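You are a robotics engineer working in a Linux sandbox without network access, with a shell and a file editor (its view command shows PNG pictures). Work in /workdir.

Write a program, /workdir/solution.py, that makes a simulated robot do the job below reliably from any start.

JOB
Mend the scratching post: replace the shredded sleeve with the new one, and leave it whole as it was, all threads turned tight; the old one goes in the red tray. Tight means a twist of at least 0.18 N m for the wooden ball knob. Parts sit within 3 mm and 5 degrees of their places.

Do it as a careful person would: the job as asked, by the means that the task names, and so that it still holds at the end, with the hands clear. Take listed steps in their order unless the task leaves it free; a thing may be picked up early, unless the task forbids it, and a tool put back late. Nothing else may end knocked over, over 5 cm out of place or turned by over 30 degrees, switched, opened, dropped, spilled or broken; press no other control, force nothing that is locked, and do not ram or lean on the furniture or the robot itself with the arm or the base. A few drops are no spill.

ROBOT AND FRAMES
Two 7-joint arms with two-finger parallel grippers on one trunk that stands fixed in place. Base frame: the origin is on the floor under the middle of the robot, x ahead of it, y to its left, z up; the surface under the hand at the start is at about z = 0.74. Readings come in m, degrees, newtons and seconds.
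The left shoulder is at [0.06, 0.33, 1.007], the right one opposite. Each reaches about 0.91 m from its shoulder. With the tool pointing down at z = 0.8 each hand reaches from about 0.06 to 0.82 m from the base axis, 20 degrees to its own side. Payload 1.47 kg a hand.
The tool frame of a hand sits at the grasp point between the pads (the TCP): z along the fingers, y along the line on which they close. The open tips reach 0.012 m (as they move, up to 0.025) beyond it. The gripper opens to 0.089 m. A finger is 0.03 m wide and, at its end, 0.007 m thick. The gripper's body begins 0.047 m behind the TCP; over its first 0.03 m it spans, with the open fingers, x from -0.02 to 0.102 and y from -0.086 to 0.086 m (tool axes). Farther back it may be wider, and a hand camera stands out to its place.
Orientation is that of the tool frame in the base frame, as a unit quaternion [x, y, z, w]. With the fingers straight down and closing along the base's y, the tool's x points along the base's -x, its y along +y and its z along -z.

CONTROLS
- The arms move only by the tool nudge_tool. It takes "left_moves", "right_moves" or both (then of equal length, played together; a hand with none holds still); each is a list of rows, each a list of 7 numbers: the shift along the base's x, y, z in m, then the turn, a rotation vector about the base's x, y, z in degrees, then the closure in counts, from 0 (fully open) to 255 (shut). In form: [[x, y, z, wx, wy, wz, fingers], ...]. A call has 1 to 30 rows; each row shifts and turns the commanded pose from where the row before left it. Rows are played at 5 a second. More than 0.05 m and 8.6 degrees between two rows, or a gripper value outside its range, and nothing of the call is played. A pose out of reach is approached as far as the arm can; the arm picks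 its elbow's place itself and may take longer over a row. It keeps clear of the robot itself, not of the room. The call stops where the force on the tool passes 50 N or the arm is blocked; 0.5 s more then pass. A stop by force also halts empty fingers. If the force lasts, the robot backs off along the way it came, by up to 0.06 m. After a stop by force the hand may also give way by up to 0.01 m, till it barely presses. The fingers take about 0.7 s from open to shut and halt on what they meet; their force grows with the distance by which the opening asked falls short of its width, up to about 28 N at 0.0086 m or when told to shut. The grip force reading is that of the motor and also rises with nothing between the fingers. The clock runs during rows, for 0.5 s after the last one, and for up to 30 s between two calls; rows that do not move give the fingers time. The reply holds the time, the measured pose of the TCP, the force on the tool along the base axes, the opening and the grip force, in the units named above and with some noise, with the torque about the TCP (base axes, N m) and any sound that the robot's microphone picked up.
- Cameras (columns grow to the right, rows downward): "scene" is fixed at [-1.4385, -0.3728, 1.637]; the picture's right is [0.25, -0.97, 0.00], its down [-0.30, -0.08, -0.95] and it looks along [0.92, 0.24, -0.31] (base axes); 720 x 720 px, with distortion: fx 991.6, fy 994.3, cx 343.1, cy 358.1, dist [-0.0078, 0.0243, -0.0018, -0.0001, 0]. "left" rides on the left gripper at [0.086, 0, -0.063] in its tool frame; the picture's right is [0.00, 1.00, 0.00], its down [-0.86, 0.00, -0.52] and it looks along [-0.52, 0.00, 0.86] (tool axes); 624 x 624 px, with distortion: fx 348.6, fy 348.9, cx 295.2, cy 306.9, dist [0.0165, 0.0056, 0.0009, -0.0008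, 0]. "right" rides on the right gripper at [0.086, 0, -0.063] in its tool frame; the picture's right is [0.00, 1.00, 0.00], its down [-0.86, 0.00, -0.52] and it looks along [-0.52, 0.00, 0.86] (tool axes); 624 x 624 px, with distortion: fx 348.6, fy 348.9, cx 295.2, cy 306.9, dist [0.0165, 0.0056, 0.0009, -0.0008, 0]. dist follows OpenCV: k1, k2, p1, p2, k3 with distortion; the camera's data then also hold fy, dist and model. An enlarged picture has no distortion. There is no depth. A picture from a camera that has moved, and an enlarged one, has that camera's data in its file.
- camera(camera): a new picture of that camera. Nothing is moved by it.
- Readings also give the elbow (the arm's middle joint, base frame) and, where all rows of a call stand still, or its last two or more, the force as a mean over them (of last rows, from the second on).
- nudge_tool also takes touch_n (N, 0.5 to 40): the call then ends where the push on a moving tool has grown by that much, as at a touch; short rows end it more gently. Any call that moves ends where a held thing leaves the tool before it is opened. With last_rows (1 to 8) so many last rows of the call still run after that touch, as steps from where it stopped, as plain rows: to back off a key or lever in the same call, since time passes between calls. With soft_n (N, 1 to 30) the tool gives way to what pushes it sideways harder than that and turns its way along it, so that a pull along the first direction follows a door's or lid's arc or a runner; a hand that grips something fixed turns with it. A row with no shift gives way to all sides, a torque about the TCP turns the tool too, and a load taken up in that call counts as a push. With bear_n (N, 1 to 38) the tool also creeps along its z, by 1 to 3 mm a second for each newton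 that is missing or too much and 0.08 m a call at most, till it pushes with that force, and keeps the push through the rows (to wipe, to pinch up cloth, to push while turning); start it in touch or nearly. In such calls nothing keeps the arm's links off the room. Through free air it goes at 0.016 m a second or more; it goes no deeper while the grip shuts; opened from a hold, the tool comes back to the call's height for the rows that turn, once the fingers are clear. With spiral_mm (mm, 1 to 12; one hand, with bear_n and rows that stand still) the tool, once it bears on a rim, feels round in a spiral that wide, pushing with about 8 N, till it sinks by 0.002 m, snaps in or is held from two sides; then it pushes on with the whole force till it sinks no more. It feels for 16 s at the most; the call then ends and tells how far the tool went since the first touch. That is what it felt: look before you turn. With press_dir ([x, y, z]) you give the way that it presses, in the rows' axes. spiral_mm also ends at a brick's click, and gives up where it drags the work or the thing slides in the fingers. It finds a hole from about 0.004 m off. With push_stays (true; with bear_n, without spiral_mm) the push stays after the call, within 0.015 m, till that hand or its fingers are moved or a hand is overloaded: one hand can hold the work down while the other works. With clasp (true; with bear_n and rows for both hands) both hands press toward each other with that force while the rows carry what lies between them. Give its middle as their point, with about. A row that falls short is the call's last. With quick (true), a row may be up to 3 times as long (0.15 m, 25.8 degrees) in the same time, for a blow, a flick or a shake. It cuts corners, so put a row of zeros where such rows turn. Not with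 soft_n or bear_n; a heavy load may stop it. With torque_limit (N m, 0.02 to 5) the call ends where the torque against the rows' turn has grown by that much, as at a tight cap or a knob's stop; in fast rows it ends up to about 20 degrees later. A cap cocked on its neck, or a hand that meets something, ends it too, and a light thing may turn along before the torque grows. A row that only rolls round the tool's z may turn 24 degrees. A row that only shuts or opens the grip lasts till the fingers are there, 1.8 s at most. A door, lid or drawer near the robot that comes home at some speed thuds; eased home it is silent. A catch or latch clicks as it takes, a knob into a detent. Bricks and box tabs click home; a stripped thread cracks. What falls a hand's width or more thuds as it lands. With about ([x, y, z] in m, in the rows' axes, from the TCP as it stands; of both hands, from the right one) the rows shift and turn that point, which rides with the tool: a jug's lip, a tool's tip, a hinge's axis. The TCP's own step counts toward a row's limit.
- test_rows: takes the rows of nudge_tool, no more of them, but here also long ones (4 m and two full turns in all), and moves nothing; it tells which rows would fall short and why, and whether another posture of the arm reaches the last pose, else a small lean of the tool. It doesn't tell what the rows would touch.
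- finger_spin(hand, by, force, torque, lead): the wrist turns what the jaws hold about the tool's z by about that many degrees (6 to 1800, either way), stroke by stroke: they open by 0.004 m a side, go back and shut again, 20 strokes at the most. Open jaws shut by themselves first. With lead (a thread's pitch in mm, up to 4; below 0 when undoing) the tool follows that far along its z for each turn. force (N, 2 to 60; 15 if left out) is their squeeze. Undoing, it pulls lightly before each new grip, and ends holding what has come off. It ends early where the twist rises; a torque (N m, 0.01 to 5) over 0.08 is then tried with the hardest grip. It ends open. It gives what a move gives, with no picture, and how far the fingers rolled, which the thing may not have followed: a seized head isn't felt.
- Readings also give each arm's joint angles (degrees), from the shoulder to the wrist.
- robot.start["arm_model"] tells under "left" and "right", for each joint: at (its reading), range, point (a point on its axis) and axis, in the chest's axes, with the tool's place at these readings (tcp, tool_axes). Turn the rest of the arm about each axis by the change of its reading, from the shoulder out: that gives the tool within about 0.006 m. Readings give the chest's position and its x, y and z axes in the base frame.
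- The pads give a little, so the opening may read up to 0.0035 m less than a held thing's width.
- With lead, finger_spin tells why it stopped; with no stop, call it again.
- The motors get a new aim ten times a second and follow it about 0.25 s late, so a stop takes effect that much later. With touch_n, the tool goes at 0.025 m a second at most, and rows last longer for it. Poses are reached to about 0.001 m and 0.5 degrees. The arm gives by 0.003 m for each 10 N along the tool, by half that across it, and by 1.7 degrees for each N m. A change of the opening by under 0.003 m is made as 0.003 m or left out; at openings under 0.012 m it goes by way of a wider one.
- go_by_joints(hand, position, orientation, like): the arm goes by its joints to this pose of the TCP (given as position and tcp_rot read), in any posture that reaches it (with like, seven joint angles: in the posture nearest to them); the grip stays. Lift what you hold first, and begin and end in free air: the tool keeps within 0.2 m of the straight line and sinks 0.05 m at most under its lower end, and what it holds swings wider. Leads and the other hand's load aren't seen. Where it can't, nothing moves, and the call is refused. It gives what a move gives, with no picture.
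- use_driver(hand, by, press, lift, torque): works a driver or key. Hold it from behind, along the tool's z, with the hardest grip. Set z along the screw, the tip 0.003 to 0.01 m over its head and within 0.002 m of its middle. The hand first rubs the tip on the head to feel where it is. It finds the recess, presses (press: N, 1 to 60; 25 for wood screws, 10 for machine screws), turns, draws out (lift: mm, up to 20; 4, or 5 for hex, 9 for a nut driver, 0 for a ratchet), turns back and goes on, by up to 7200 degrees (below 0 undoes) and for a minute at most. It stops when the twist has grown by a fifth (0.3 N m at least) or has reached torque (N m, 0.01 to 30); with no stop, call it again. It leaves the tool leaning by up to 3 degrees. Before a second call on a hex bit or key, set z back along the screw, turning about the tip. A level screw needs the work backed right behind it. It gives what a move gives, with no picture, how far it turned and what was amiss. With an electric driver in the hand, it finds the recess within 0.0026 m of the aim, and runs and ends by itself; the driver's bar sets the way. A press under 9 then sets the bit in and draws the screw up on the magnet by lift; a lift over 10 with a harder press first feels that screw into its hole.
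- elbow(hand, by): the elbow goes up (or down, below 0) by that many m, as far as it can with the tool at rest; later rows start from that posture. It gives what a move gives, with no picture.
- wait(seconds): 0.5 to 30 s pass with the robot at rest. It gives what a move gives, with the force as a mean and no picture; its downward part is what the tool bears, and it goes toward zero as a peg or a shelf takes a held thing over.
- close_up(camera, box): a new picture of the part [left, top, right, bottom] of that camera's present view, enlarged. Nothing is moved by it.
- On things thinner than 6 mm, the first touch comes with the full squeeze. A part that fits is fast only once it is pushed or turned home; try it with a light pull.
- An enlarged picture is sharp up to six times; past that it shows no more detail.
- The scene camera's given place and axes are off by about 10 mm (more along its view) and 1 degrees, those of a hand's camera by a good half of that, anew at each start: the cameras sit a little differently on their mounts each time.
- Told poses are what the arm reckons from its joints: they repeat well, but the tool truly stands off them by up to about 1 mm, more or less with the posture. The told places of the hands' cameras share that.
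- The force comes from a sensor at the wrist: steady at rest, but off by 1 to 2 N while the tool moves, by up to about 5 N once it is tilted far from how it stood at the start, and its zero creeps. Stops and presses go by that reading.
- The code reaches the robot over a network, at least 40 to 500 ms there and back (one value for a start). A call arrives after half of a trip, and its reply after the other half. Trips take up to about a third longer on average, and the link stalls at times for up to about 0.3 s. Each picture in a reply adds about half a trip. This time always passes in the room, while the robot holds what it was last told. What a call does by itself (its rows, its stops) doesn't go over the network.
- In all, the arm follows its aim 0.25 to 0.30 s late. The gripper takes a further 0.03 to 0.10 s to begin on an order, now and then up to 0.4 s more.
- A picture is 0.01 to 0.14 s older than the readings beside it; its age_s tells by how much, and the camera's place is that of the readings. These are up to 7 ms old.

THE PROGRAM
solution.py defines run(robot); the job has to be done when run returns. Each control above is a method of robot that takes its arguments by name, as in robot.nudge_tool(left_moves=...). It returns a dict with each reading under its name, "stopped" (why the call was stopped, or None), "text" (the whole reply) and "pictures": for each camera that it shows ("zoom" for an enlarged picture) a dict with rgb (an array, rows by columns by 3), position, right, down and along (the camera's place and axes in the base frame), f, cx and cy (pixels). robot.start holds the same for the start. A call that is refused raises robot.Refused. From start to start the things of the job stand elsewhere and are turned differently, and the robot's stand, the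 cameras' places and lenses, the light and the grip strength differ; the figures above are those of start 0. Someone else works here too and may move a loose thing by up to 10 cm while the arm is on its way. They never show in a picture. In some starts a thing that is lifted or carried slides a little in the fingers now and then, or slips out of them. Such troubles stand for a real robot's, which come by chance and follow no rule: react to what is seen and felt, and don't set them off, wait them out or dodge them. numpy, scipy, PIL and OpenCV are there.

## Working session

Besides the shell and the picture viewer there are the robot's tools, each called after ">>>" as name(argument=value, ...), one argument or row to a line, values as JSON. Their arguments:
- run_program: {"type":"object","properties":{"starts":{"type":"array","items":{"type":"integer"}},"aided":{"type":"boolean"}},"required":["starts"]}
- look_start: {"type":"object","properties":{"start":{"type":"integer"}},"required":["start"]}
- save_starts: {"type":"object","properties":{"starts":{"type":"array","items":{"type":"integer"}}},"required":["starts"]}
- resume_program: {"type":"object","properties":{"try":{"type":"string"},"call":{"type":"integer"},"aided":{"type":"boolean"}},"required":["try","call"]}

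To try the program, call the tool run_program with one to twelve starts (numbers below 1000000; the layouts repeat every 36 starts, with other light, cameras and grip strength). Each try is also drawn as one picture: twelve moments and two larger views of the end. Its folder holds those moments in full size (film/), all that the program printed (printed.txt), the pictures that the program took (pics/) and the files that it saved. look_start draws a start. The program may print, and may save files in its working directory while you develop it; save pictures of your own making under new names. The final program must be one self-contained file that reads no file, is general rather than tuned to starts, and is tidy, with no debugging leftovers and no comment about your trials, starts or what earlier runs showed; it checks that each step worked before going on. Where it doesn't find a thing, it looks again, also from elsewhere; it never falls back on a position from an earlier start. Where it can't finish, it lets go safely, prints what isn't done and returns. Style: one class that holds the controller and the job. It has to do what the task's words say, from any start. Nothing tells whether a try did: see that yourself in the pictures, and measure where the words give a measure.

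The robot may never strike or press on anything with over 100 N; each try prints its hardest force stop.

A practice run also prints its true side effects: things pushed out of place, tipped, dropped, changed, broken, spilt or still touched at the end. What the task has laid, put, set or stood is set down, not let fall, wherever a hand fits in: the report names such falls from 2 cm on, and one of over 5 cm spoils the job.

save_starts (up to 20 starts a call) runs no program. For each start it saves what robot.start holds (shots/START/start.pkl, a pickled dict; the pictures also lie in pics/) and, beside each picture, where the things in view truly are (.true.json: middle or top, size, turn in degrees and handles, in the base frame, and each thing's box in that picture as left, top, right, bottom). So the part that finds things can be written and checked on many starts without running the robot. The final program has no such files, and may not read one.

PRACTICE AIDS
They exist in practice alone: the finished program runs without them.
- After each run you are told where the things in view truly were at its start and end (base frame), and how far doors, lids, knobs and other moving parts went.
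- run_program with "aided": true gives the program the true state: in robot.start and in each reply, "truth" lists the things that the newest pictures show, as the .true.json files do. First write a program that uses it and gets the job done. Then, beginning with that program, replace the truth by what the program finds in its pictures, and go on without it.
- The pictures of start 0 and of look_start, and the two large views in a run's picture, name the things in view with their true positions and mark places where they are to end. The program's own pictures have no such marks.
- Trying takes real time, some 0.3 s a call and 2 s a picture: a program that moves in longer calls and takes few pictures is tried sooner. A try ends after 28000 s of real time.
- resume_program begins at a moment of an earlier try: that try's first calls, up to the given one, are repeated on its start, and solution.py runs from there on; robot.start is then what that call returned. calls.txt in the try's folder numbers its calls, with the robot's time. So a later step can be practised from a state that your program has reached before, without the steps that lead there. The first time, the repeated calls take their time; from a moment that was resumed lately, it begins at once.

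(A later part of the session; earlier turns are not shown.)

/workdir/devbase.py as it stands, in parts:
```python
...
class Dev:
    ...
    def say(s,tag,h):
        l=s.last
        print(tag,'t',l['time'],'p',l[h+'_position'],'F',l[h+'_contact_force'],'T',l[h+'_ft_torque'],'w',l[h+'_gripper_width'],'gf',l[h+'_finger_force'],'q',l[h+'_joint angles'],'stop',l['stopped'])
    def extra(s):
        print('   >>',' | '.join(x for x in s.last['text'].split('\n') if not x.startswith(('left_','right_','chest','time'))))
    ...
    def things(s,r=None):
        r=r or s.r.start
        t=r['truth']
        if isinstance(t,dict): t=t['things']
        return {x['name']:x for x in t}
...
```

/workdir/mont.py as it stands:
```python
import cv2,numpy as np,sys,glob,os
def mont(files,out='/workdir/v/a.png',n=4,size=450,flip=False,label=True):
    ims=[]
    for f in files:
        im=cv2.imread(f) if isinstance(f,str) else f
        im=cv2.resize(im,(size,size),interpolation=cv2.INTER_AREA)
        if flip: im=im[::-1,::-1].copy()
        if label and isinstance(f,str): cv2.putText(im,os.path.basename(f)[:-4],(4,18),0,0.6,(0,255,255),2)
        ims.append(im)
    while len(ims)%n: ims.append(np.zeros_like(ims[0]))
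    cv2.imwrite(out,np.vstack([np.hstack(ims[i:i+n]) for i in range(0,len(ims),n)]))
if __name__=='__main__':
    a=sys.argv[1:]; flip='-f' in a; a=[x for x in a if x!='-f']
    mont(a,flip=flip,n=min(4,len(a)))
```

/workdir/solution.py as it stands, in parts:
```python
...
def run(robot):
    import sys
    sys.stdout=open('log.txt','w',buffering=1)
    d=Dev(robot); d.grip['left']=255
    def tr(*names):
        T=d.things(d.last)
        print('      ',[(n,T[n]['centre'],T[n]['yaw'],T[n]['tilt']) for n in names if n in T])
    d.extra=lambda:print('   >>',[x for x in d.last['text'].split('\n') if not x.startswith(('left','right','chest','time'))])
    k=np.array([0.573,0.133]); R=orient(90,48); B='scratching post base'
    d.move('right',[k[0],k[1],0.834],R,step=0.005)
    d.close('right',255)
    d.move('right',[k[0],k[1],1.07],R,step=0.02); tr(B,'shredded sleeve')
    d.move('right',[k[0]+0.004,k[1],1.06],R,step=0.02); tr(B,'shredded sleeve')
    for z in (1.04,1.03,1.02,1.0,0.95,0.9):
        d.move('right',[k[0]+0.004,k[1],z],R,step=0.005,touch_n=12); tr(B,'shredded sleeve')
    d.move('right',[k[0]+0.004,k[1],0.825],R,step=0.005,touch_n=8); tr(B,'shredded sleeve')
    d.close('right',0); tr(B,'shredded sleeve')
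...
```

```bash
cd /workdir; cd runs/009_start0; grep -v '^pic' log.txt | grep -v '>> \[\]' | sed -e 's/ q \[[^]]*\]//' -e 's/scratching post //' -e 's/; the commanded.*//' | cut -c1-260;  python3 ../../mont.py -f side?.png
```

```text
move t 305.4 p [0.5734, 0.1329, 0.8337] F [-0.8, -0.1, -0.8] T [0.08, -0.07, -0.09] w 0.0884 gf 0.1 stop None
grip t 307.5 p [0.5732, 0.1332, 0.834] F [-0.9, -0.3, -0.6] T [0.1, -0.08, -0.07] w 0.0555 gf 27.6 stop None
move t 310.8 p [0.5732, 0.1326, 1.0701] F [-0.4, -0.3, -2.1] T [0.15, -0.04, -0.05] w 0.0555 gf 28.0 stop None
       [('base', [0.573, 0.133, 0.861], -6.0, 0), ('shredded sleeve', [0.573, 0.132, 1.051], -5.0, 0)]
move t 311.9 p [0.5767, 0.1338, 1.0606] F [-0.6, 0.1, -1.4] T [0.05, -0.06, -0.07] w 0.0555 gf 27.8 stop None
       [('base', [0.573, 0.133, 0.861], -6.0, 0), ('shredded sleeve', [0.577, 0.133, 1.042], -6.0, 0)]
move t 314.0 p [0.5772, 0.1331, 1.0398] F [-0.7, -0.1, -1.8] T [0.12, -0.07, -0.06] w 0.0555 gf 28.4 stop None
       [('base', [0.573, 0.133, 0.861], -6.0, 0), ('shredded sleeve', [0.577, 0.133, 1.021], -5.0, 0)]
move t 315.3 p [0.5774, 0.1331, 1.0323] F [-1.3, -0.1, 2.2] T [0.09, 0.06, -0.05] w 0.0555 gf 27.8 stop None
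       [('base', [0.573, 0.133, 0.861], -6.0, 0), ('shredded sleeve', [0.577, 0.133, 1.013], -5.0, 0)]
move t 316.8 p [0.5756, 0.1337, 1.0288] F [-4.6, -0.7, 11.7] T [-0.02, 0.38, -0.06] w 0.0555 gf 27.9 stop None
       [('base', [0.573, 0.133, 0.861], -6.0, 0), ('shredded sleeve', [0.575, 0.133, 1.01], -6.0, 0)]
move t 318.4 p [0.5754, 0.1338, 1.0288] F [-2.6, 0.0, -1.6] T [0.07, 0.07, -0.05] w 0.0555 gf 27.6 stop stopped in row 4 (right hand): the force on the tool changed by as much as was asked
   >> ["stopped in row 4 (right hand): the force on the tool changed by as much as was asked
       [('base', [0.573, 0.133, 0.861], -6.0, 0), ('shredded sleeve', [0.575, 0.133, 1.01], -6.0, 0)]
move t 320.0 p [0.5753, 0.1339, 1.0287] F [-4.0, 0.3, -1.7] T [0.14, 0.11, -0.09] w 0.0555 gf 27.5 stop stopped in row 4 (right hand): the force on the tool changed by as much as was asked
   >> ["stopped in row 4 (right hand): the force on the tool changed by as much as was asked
       [('base', [0.573, 0.133, 0.861], -6.0, 0), ('shredded sleeve', [0.575, 0.133, 1.01], -6.0, 0)]
move t 321.7 p [0.5755, 0.1333, 1.0286] F [-3.8, 0.1, -0.7] T [0.1, 0.14, -0.08] w 0.0555 gf 28.2 stop stopped in row 4 (right hand): the force on the tool changed by as much as was asked
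   >> ["stopped in row 4 (right hand): the force on the tool changed by as much as was asked
       [('base', [0.573, 0.133, 0.861], -6.0, 0), ('shredded sleeve', [0.575, 0.133, 1.01], -5.0, 0)]
move t 323.2 p [0.5755, 0.1334, 1.0283] F [-3.8, -0.9, -0.7] T [0.05, 0.18, -0.04] w 0.0555 gf 27.9 stop stopped in row 3 (right hand): the force on the tool changed by as much as was asked
   >> ["stopped in row 3 (right hand): the force on the tool changed by as much as was asked
       [('base', [0.573, 0.133, 0.861], -6.0, 0), ('shredded sleeve', [0.575, 0.133, 1.009], -6.0, 1)]
grip t 324.7 p [0.5765, 0.1326, 1.0281] F [-0.6, 0.3, -0.7] T [0.05, -0.07, -0.06] w 0.0884 gf 0.1 stop None
       [('base', [0.573, 0.133, 0.861], -6.0, 0), ('shredded sleeve', [0.572, 0.133, 0.815], -6.0, 0)]
move t 326.2 p [0.573, 0.1031, 0.9308] F [-1.0, 0.1, -0.8] T [0.08, -0.1, -0.1] w 0.0884 gf 0.0 stop None
move t 328.1 p [0.5592, -0.0399, 0.9501] F [-0.5, 0.0, -0.7] T [0.06, -0.05, -0.05] w 0.0884 gf 0.0 stop None
move t 329.8 p [0.5617, -0.0402, 0.8122] F [-0.6, -0.2, -0.5] T [0.08, -0.08, -0.07] w 0.0884 gf 0.1 stop None
grip t 331.8 p [0.561, -0.0402, 0.8117] F [-0.7, 0.2, -0.6] T [0.04, -0.09, -0.08] w 0.0555 gf 27.7 stop None
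move t 334.1 p [0.56, -0.0402, 1.0689] F [-0.6, 0.0, -1.6] T [0.08, -0.06, -0.06] w 0.0555 gf 27.8 stop None
move t 336.2 p [0.5726, 0.1372, 1.0704] F [-0.7, -0.2, -1.7] T [0.11, -0.07, -0.07] w 0.0555 gf 27.5 stop None
       [('base', [0.573, 0.133, 0.861], -6.0, 0), ('blue sleeve', [0.572, 0.137, 1.046], -6.0, 0)]
move t 338.5 p [0.5741, 0.137, 1.0405] F [-0.5, 0.1, -1.6] T [0.06, -0.03, -0.04] w 0.0555 gf 27.7 stop None
       [('base', [0.573, 0.133, 0.861], -6.0, 0), ('blue sleeve', [0.574, 0.137, 1.016], -6.0, 0)]
move t 340.1 p [0.5735, 0.1362, 1.0359] F [-1.8, -2.6, 4.8] T [-0.14, 0.09, -0.05] w 0.0555 gf 27.4 stop None
       [('base', [0.573, 0.133, 0.861], -6.0, 0), ('blue sleeve', [0.573, 0.136, 1.012], -6.0, 0)]
move t 341.9 p [0.5734, 0.1351, 1.0325] F [-1.5, -2.8, -3.0] T [-0.11, -0.07, -0.11] w 0.0555 gf 27.4 stop stopped in row 4 (right hand): the force on the tool changed by as much as was asked
   >> ["stopped in row 4 (right hand): the force on the tool changed by as much as was asked
       [('base', [0.573, 0.133, 0.861], -6.0, 0), ('blue sleeve', [0.573, 0.135, 1.008], -6.0, 1)]
move t 344.2 p [0.5737, 0.1354, 1.0058] F [-1.5, -6.1, 1.8] T [-0.26, -0.01, -0.05] w 0.0555 gf 28.2 stop None
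       [('base', [0.573, 0.133, 0.861], -6.0, 0), ('blue sleeve', [0.574, 0.135, 0.982], -6.0, 1)]
move t 347.1 p [0.5739, 0.1369, 0.9612] F [-3.4, -8.3, 3.9] T [-0.19, 0.05, -0.1] w 0.0555 gf 27.6 stop None
       [('base', [0.573, 0.134, 0.862], -6.0, 1), ('blue sleeve', [0.574, 0.136, 0.937], -6.0, 1)]
move t 349.3 p [0.5738, 0.1355, 0.9418] F [-2.5, -4.4, -2.6] T [0.2, -0.12, -0.09] w 0.0555 gf 27.9 stop stopped in row 7 (right hand): the force on the tool changed by as much as was asked
   >> ["stopped in row 7 (right hand): the force on the tool changed by as much as was asked
       [('base', [0.573, 0.134, 0.862], -6.0, 0), ('blue sleeve', [0.574, 0.135, 0.918], -6.0, 0)]
grip t 351.2 p [0.5734, 0.1357, 0.9415] F [-0.9, -0.1, -0.9] T [0.12, -0.08, -0.1] w 0.0884 gf 0.1 stop None
       [('base', [0.573, 0.133, 0.861], -6.0, 0), ('blue sleeve', [0.574, 0.134, 0.917], -7.0, 0)]
move t 352.9 p [0.573, 0.0143, 0.99] F [-0.9, 0.7, -1.0] T [0.03, -0.08, -0.08] w 0.0884 gf 0.1 stop None
move t 354.4 p [0.5736, -0.0576, 0.9908] F [-0.9, 0.0, -0.7] T [0.07, -0.09, -0.09] w 0.0884 gf 0.1 stop None
move t 357.9 p [0.5003, 0.1997, 1.0801] F [0.2, -0.1, -1.0] T [0.03, 0.02, 0.0] w 0.0388 gf 27.2 stop None
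move t 361.3 p [0.5737, 0.1339, 1.06] F [0.0, -0.3, -1.0] T [0.06, 0.01, 0.0] w 0.0388 gf 27.0 stop None
move t 362.8 p [0.5737, 0.1331, 1.0324] F [-0.1, -0.3, -0.5] T [0.06, 0.0, -0.01] w 0.0388 gf 27.6 stop None
       [('base', [0.573, 0.133, 0.861], -6.0, 0), ('wooden ball knob', [0.573, 0.132, 1.019], 10.0, 3)]
move t 365.6 p [0.574, 0.1334, 1.024] F [0.0, 0.5, -0.5] T [0.1, 0.01, -0.01] w 0.0388 gf 27.6 stop stopped in row 7 (left hand): the force on the tool changed by as much as was asked
   >> ["stopped in row 7 (left hand): the force on the tool changed by as much as was asked
       [('base', [0.573, 0.133, 0.861], -6.0, 0), ('wooden ball knob', [0.573, 0.133, 1.011], 10.0, 3)]
spin t 385.8 p [0.5731, 0.134, 1.0243] F [-0.1, -0.3, -0.4] T [0.06, -0.01, 0.0] w 0.0564 gf 0.1 stop None
   >> ['fingers rolled: 360.0', 'strokes: 3']
       [('base', [0.573, 0.133, 0.861], -6.0, 0), ('wooden ball knob', [0.573, 0.133, 1.004], 11.0, 0)]
spin t 448.0 p [0.5728, 0.134, 1.0201] F [-0.3, -0.7, -0.4] T [0.11, -0.03, 0.0] w 0.0576 gf 0.1 stop None
   >> ['fingers rolled: 910.0', 'strokes: 6']
       [('base', [0.573, 0.133, 0.861], -6.0, 0), ('wooden ball knob', [0.573, 0.133, 1.001], -179.0, 0)]
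spin t 511.1 p [0.5731, 0.1341, 1.0177] F [-0.3, -0.3, -0.5] T [0.06, -0.03, 0.0] w 0.0576 gf 0.1 stop None
   >> ['fingers rolled: 900.0', 'strokes: 6']
       [('base', [0.573, 0.133, 0.861], -6.0, 0), ('wooden ball knob', [0.573, 0.133, 0.998], 0.0, 0)]
move t 513.0 p [0.5723, 0.1342, 1.0773] F [-0.6, -0.3, -0.4] T [0.06, -0.07, 0.0] w 0.0888 gf 0.1 stop None
```

```bash
cd /workdir && ls && cat kin.py && cat devbase.py && cat tools.py && cat mont.py && ls runs | tail -5
```

```text
an1.py
devbase.py
kin.py
mont.py
pics
runs
shots
solution.py
start0
t1.py
t2.py
tools.py
v
import numpy as np
from scipy.spatial.transform import Rotation as Rot
from tools import *
def orient(yaw, tilt=0.0):
    return (Rot.from_euler('z',yaw,degrees=True)*Rot.from_euler('y',180-tilt,degrees=True)).as_matrix()
class Arm:
    def __init__(s,S,h):
        m=S['arm_model'][h]
        C=np.array(S['chest axes']).T; o=np.array(S['chest position'])
        s.at=np.radians(m['at']); s.lim=np.radians(m['range'])
        s.pt=np.array(m['point'])@C.T+o; s.ax=np.array(m['axis'])@C.T; s.ax/=np.linalg.norm(s.ax,axis=1)[:,None]
        s.tcp=C@np.array(m['tcp'])+o; s.R0=C@np.array(m['tool_axes']).T
    def fk(s,q):
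        Rs=Rot.from_rotvec(s.ax*(q-s.at)[:,None]).as_matrix()
        R=np.eye(3); t=np.zeros(3); P=[];A=[]
        for i in range(7):
            P.append(R@s.pt[i]+t); A.append(R@s.ax[i])
            t=t+R@(s.pt[i]-Rs[i]@s.pt[i]); R=R@Rs[i]
        return R@s.tcp+t,R@s.R0,np.array(P),np.array(A)
    def ik(s,p,R,q0,margin=3,n=60):
        q=q0.copy(); lo=s.lim[:,0]+np.radians(margin); hi=s.lim[:,1]-np.radians(margin)
        for it in range(n):
            t,Rr,P,A=s.fk(q)
            e=np.r_[p-t,0.3*Rot.from_matrix(R@Rr.T).as_rotvec()]
            if np.linalg.norm(e)<2e-4: return q,True
            J=np.vstack([np.cross(A,t-P).T,0.3*A.T])
            free=np.ones(7)
            for _ in range(2):
                Jf=J*free
                dq=Jf.T@np.linalg.solve(Jf@Jf.T+1e-4*np.eye(6),e)
                free=free*~(((q>=hi)&(dq>0))|((q<=lo)&(dq<0)))
            dq*=min(1,0.4/np.abs(dq).max())
            q=np.clip(q+dq,lo,hi)
        return q,False
if __name__=='__main__':
    S=start(0); A=Arm(S,'right')
    print(A.fk(np.radians([-29.0, 102.9, 117.7, 131.8, -123.4, 90.0, -129.5]))[:3])
    np.set_printoptions(precision=4,suppress=True)
    print(A.fk(np.zeros(7)))
    print(Arm(S,'left').fk(np.zeros(7)))
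    for s in range(36):
        T=truth(s); k=np.array(T['wooden ball knob']['centre'][:2]); n=np.array(T['new sleeve']['centre'][:2]); t=np.array(T['post scrap']['top'][:2])
        sl=np.array([0.06,0.33]); sr=np.array([0.06,-0.33])
        f=lambda v:'%.3f/%4.0f'%(np.linalg.norm(v),np.degrees(np.arctan2(v[1],v[0])))
        print(s,'post L',f(k-sl),'R',f(k-sr),' new L',f(n-sl),'R',f(n-sr),' tray L',f(t-sl),'R',f(t-sr), 'post-new %.3f post-tray %.3f new-tray %.3f'%(np.linalg.norm(k-n),np.linalg.norm(k-t),np.linalg.norm(n-t)))
import numpy as np, cv2, pickle
from scipy.spatial.transform import Rotation as Rot
def orient(yaw, tilt=0.0):
    """tool pointing down, tilted by tilt so that the fingers point along yaw"""
    return Rot.from_euler('z',yaw,degrees=True)*Rot.from_euler('y',180-tilt,degrees=True)
class Dev:
    def __init__(s,robot):
        s.r=robot; s.last=robot.start; s.grip={'left':0,'right':0}; s.n=0
    def pos(s,h): return np.array(s.last[h+'_position'])
    def rot(s,h): return Rot.from_quat(s.last[h+'_tcp_rot'])
    def say(s,tag,h):
        l=s.last
        print(tag,'t',l['time'],'p',l[h+'_position'],'F',l[h+'_contact_force'],'T',l[h+'_ft_torque'],'w',l[h+'_gripper_width'],'gf',l[h+'_finger_force'],'q',l[h+'_joint angles'],'stop',l['stopped'])
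    def extra(s):
        print('   >>',' | '.join(x for x in s.last['text'].split('\n') if not x.startswith(('left_','right_','chest','time'))))
    def move(s,h,p=None,R=None,step=0.04,astep=8,tag='move',**kw):
        p0,R0=s.pos(h),s.rot(h)
        d=np.zeros(3) if p is None else np.array(p)-p0
        w=np.zeros(3) if R is None else (R*R0.inv()).as_rotvec(degrees=True)
        n=int(max(1,np.ceil(np.linalg.norm(d)/step),np.ceil(np.linalg.norm(w)/astep)))
        rows=[[*(d/n),*(w/n),s.grip[h]] for _ in range(n)]
        rows=[[float(x) for x in r] for r in rows]
        for i in range(0,n,30):
            s.last=s.r.nudge_tool(**{h+'_moves':rows[i:i+30]},**kw)
            if s.last['stopped']: break
        s.say(tag,h); s.extra()
        return s.last
    def close(s,h,c,n=1):
        s.grip[h]=c
        s.last=s.r.nudge_tool(**{h+'_moves':[[0,0,0,0,0,0,c]]*n}); s.say('grip',h); s.extra()
    def pic(s,c,name,box=None):
        r=s.r.camera(camera=c) if box is None else s.r.close_up(camera=c,box=[int(b) for b in box])
        p=list(r['pictures'].values())[0]
        cv2.imwrite(name+'.png',p['rgb'][:,:,::-1]); pickle.dump(r,open(name+'.pkl','wb'))
        print('pic',name,{k:(v if k!='rgb' else v.shape) for k,v in p.items()})
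        return p
    def things(s,r=None):
        r=r or s.r.start
        t=r['truth']
        if isinstance(t,dict): t=t['things']
        return {x['name']:x for x in t}
def proj(p,X):
    d=np.asarray(X)-p['position']; z=d@p['along']
    return np.array([p['cx']+p['f']*(d@p['right'])/z,p['cy']+p.get('fy',p['f'])*(d@p['down'])/z])
import json, pickle, numpy as np
def truth(s):
    T={}
    for c in ('scene','left','right'):
        for t in json.load(open(f'/workdir/shots/{s}/pics/000_{c}.true.json'))['things']:
            T.setdefault(t['name'],dict(t,seen=[]))
            if 'box' in t: T[t['name']]['seen'].append(c[0])
    return T
def start(s): return pickle.load(open(f'/workdir/shots/{s}/start.pkl','rb'))
import cv2,numpy as np,sys,glob,os
def mont(files,out='/workdir/v/a.png',n=4,size=450,flip=False,label=True):
    ims=[]
    for f in files:
        im=cv2.imread(f) if isinstance(f,str) else f
        im=cv2.resize(im,(size,size),interpolation=cv2.INTER_AREA)
        if flip: im=im[::-1,::-1].copy()
        if label and isinstance(f,str): cv2.putText(im,os.path.basename(f)[:-4],(4,18),0,0.6,(0,255,255),2)
        ims.append(im)
    while len(ims)%n: ims.append(np.zeros_like(ims[0]))
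    cv2.imwrite(out,np.vstack([np.hstack(ims[i:i+n]) for i in range(0,len(ims),n)]))
if __name__=='__main__':
    a=sys.argv[1:]; flip='-f' in a; a=[x for x in a if x!='-f']
    mont(a,flip=flip,n=min(4,len(a)))
008_start2
008_start46
008_start5
008_start82
009_start0
```

View /workdir/start0/pics/000_scene.png

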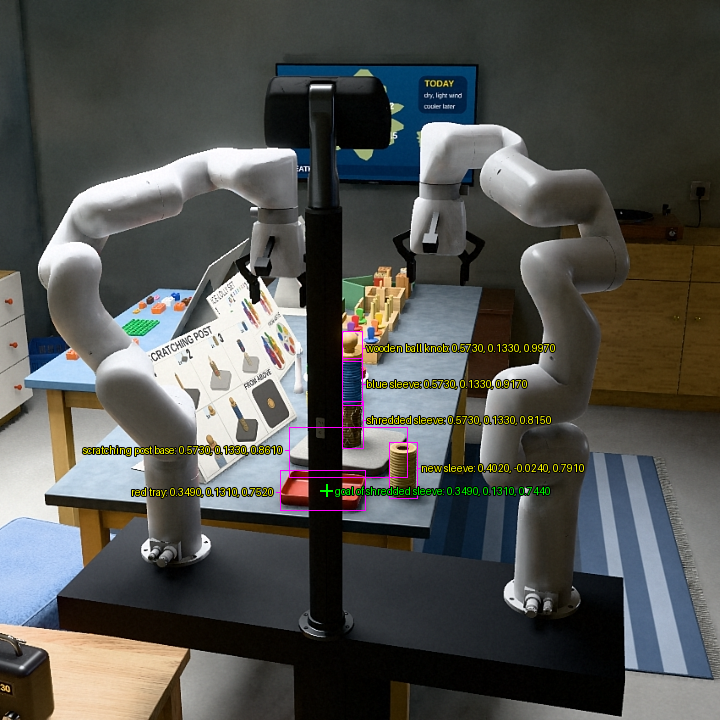

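View /workdir/start0/pics/000_right.png

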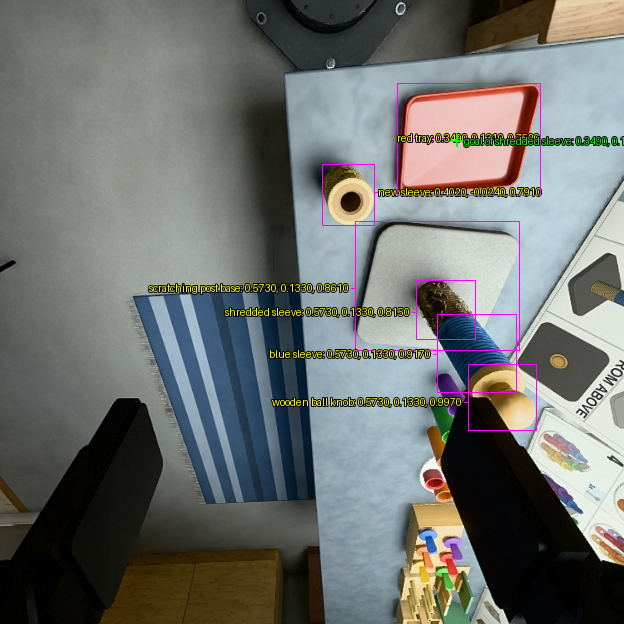

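View /workdir/start0/pics/000_left.png

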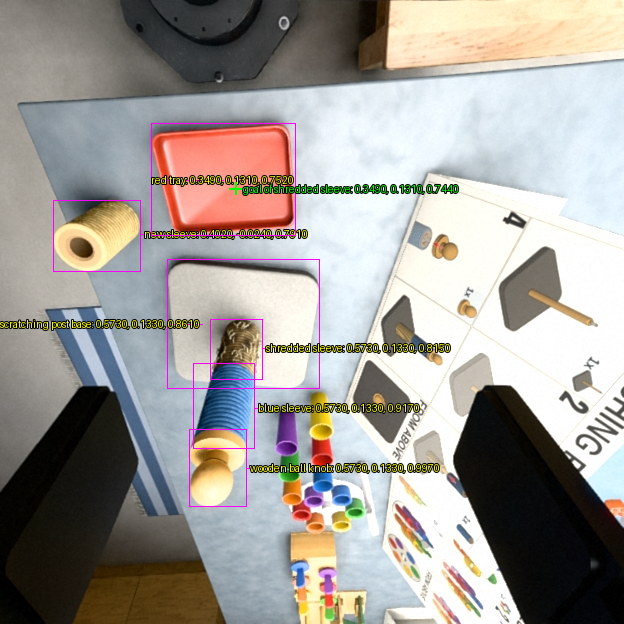

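```bash
cd /workdir && tail -12 runs/009_start0/calls.txt | cut -c1-250; cp solution.py old_009.py; cat devbase.py > solution.py; cat >> solution.py <<'EOF'
def run(robot):
    d=Dev(robot); h='left'
    def k():
        T=d.things(d.last)
        print('   knob',T.get('wooden ball knob'),'base',T.get('scratching post base'))
    d.say('start',h)
    for i in range(4):
        d.last=robot.finger_spin(hand=h,by=900,lead=1.25,force=20,torque=0.3); d.say('spin',h); d.extra()
        d.last=robot.camera(camera='scene'); k()
        if 'twist' in d.last['text']: break
EOF
```

```text
89 357.9 s nudge_tool
90 361.3 s nudge_tool
91 362.8 s nudge_tool
92 363.2 s camera
93 365.6 s nudge_tool
94 366.0 s close_up
95 385.8 s finger_spin
96 386.2 s close_up
97 448.0 s finger_spin
98 511.1 s finger_spin
99 511.5 s close_up
100 513.0 s nudge_tool
```

>>> resume_program(
  try="009_start0",
  call=98,
  aided=true,
)

```text
start 0: the program ran to its end; ended at 570 s after 8 calls; force stops 0; side effects: post worn was dropped, not set down; picture: runs/010_start0/film.png
truly, at the start (base frame, m): scratching post base middle [0.573, 0.133, 0.861], turned -6.0 degrees; new sleeve middle [0.402, -0.024, 0.791], turned -179.0 degrees; blue sleeve middle [0.573, 0.133, 0.917], turned -6.0 degrees; wooden ball knob middle [0.573, 0.133, 0.997], turned -6.0 degrees; shredded sleeve middle [0.573, 0.133, 0.815], turned -6.0 degrees; post scrap top [0.349, 0.131, 0.744], turned 4.0 degrees; red tray middle [0.349, 0.131, 0.752], turned 4.0 degrees
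truly, at the end (base frame, m): scratching post base middle [0.574, 0.133, 0.861], turned -6.0 degrees; new sleeve middle [0.402, -0.024, 0.791], turned -179.0 degrees; blue sleeve middle [0.573, 0.134, 0.917], turned -18.0 degrees; wooden ball knob middle [0.574, 0.133, 0.997], turned -4.0 degrees; shredded sleeve middle [0.572, 0.133, 0.815], turned -7.0 degrees; post scrap top [0.349, 0.131, 0.744], turned 4.0 degrees; yellow lolly mould middle [0.735, 0.26, 0.779], turned 4.0 degrees; purple lolly mould middle [0.777, 0.202, 0.779], turned 4.0 degrees; red tray middle [0.349, 0.131, 0.752], turned 4.0 degrees; leaflet middle [0.561, 0.44, 0.873], turned -10.0 degrees; red lolly mould middle [0.811, 0.265, 0.779], turned 4.0 degrees; green lolly mould middle [0.853, 0.207, 0.779], turned 4.0 degrees; blue lolly mould middle [0.886, 0.27, 0.779], turned 4.0 degrees; orange lolly mould middle [0.928, 0.212, 0.779], turned 4.0 degrees
3.1, 86.7, -56.5, 97.7, -156.2] stop None
spin t 530.7 p [0.5738, 0.1336, 1.0122] F [-0.3, -0.4, -0.2] T [0.08, -0.02, 0.01] w 0.0572 gf 0.0 q [145.6, -32.5, -106.8, 89.8, -31.0, 81.1, 7.8] stop the twist at the wrist rose to the torque asked for
   >> fingers rolled: 0.0 | strokes: 2 | stopped: the twist at the wrist rose to the torque asked for
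   knob {'name': 'wooden ball knob', 'centre': [0.574, 0.133, 0.997], 'size': [0.056, 0.056, 0.059], 'yaw': -4.0, 'tilt': 0, 'foot_top_z': [0.968, 1.027]} base {'name': 'scratching post base', 'centre': [0.574, 0.133, 0.861], 'size': [0.22, 0.22, 0.242], 'yaw': -6.0, 'tilt': 0, 'foot_top_z': [0.74, 0.982]}
spin t 543.1 p [0.5736, 0.1336, 1.0123] F [-0.6, -0.6, -0.1] T [0.11, -0.07, 0.01] w 0.0572 gf 0.0 q [145.4, -33.0, -106.2, 89.7, -31.4, 81.4, 7.6] stop the twist at the wrist rose to the torque asked for
   >> fingers rolled: 0.0 | strokes: 2 | stopped: the twist at the wrist rose to the torque asked for
   knob {'name': 'wooden ball knob', 'centre': [0.574, 0.133, 0.997], 'size': [0.056, 0.056, 0.059], 'yaw': -4.0, 'tilt': 0, 'foot_top_z': [0.968, 1.027]} base {'name': 'scratching post base', 'centre': [0.574, 0.133, 0.861], 'size': [0.22, 0.22, 0.242], 'yaw': -6.0, 'tilt': 0, 'foot_top_z': [0.74, 0.982]}
spin t 555.8 p [0.5736, 0.1338, 1.0124] F [-0.8, -0.4, -0.2] T [0.07, -0.1, 0.0] w 0.0572 gf 0.1 q [145.2, -33.4, -105.8, 89.6, -31.9, 81.7, 7.7] stop the twist at the wrist rose to the torque asked for
   >> fingers rolled: 0.0 | strokes: 2 | stopped: the twist at the wrist rose to the torque asked for
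   knob {'name': 'wooden ball knob', 'centre': [0.574, 0.133, 0.997], 'size': [0.056, 0.056, 0.059], 'yaw': -4.0, 'tilt': 0, 'foot_top_z': [0.968, 1.027]} base {'name': 'scratching post base', 'centre': [0.574, 0.133, 0.861], 'size': [0.22, 0.22, 0.242], 'yaw': -6.0, 'tilt': 0, 'foot_top_z': [0.74, 0.982]}
spin t 568.9 p [0.5736, 0.1338, 1.0125] F [-0.4, -0.3, -0.2] T [0.07, -0.05, 0.01] w 0.0572 gf 0.1 q [145.2, -33.8, -105.3, 89.5, -32.3, 82.0, 7.8] stop the twist at the wrist rose to the torque asked for
   >> fingers rolled: 0.0 | strokes: 2 | stopped: the twist at the wrist rose to the torque asked for
   knob {'name': 'wooden ball knob', 'centre': [0.574, 0.133, 0.997], 'size': [0.056, 0.056, 0.059], 'yaw': -4.0, 'tilt': 0, 'foot_top_z': [0.968, 1.027]} base {'name': 'scratching post base', 'centre': [0.574, 0.133, 0.861], 'size': [0.22, 0.22, 0.242], 'yaw': -6.0, 'tilt': 0, 'foot_top_z': [0.74, 0.982]}
```

```bash
cd /workdir && cat runs/010_start0/printed.txt | cut -c1-330 | head -30; ls runs/010_start0 runs/010_start0/*/
```

```text
start t 510.0 p [0.5733, 0.1337, 1.0121] F [-0.5, -0.6, -0.5] T [0.1, -0.05, 0.0] w 0.0572 gf 0.1 q [143.6, -56.9, -83.1, 86.7, -56.5, 97.7, -156.2] stop None
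spin t 530.7 p [0.5738, 0.1336, 1.0122] F [-0.3, -0.4, -0.2] T [0.08, -0.02, 0.01] w 0.0572 gf 0.0 q [145.6, -32.5, -106.8, 89.8, -31.0, 81.1, 7.8] stop the twist at the wrist rose to the torque asked for
   >> fingers rolled: 0.0 | strokes: 2 | stopped: the twist at the wrist rose to the torque asked for
   knob {'name': 'wooden ball knob', 'centre': [0.574, 0.133, 0.997], 'size': [0.056, 0.056, 0.059], 'yaw': -4.0, 'tilt': 0, 'foot_top_z': [0.968, 1.027]} base {'name': 'scratching post base', 'centre': [0.574, 0.133, 0.861], 'size': [0.22, 0.22, 0.242], 'yaw': -6.0, 'tilt': 0, 'foot_top_z': [0.74, 0.982]}
spin t 543.1 p [0.5736, 0.1336, 1.0123] F [-0.6, -0.6, -0.1] T [0.11, -0.07, 0.01] w 0.0572 gf 0.0 q [145.4, -33.0, -106.2, 89.7, -31.4, 81.4, 7.6] stop the twist at the wrist rose to the torque asked for
   >> fingers rolled: 0.0 | strokes: 2 | stopped: the twist at the wrist rose to the torque asked for
   knob {'name': 'wooden ball knob', 'centre': [0.574, 0.133, 0.997], 'size': [0.056, 0.056, 0.059], 'yaw': -4.0, 'tilt': 0, 'foot_top_z': [0.968, 1.027]} base {'name': 'scratching post base', 'centre': [0.574, 0.133, 0.861], 'size': [0.22, 0.22, 0.242], 'yaw': -6.0, 'tilt': 0, 'foot_top_z': [0.74, 0.982]}
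spin t 555.8 p [0.5736, 0.1338, 1.0124] F [-0.8, -0.4, -0.2] T [0.07, -0.1, 0.0] w 0.0572 gf 0.1 q [145.2, -33.4, -105.8, 89.6, -31.9, 81.7, 7.7] stop the twist at the wrist rose to the torque asked for
   >> fingers rolled: 0.0 | strokes: 2 | stopped: the twist at the wrist rose to the torque asked for
   knob {'name': 'wooden ball knob', 'centre': [0.574, 0.133, 0.997], 'size': [0.056, 0.056, 0.059], 'yaw': -4.0, 'tilt': 0, 'foot_top_z': [0.968, 1.027]} base {'name': 'scratching post base', 'centre': [0.574, 0.133, 0.861], 'size': [0.22, 0.22, 0.242], 'yaw': -6.0, 'tilt': 0, 'foot_top_z': [0.74, 0.982]}
spin t 568.9 p [0.5736, 0.1338, 1.0125] F [-0.4, -0.3, -0.2] T [0.07, -0.05, 0.01] w 0.0572 gf 0.1 q [145.2, -33.8, -105.3, 89.5, -32.3, 82.0, 7.8] stop the twist at the wrist rose to the torque asked for
   >> fingers rolled: 0.0 | strokes: 2 | stopped: the twist at the wrist rose to the torque asked for
   knob {'name': 'wooden ball knob', 'centre': [0.574, 0.133, 0.997], 'size': [0.056, 0.056, 0.059], 'yaw': -4.0, 'tilt': 0, 'foot_top_z': [0.968, 1.027]} base {'name': 'scratching post base', 'centre': [0.574, 0.133, 0.861], 'size': [0.22, 0.22, 0.242], 'yaw': -6.0, 'tilt': 0, 'foot_top_z': [0.74, 0.982]}
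runs/010_start0:
calls.txt
film
film.png
pics
printed.txt
solution.py

runs/010_start0/film/:
00_303s.png
01_320s.png
02_338s.png
03_359s.png
04_384s.png
05_446s.png
06_510s.png
07_531s.png
08_544s.png
09_556s.png
10_569s.png
11_570s.png

runs/010_start0/pics/:
125_scene.json
125_scene.png
127_scene.json
127_scene.png
129_scene.json
129_scene.png
131_scene.json
131_scene.png
```

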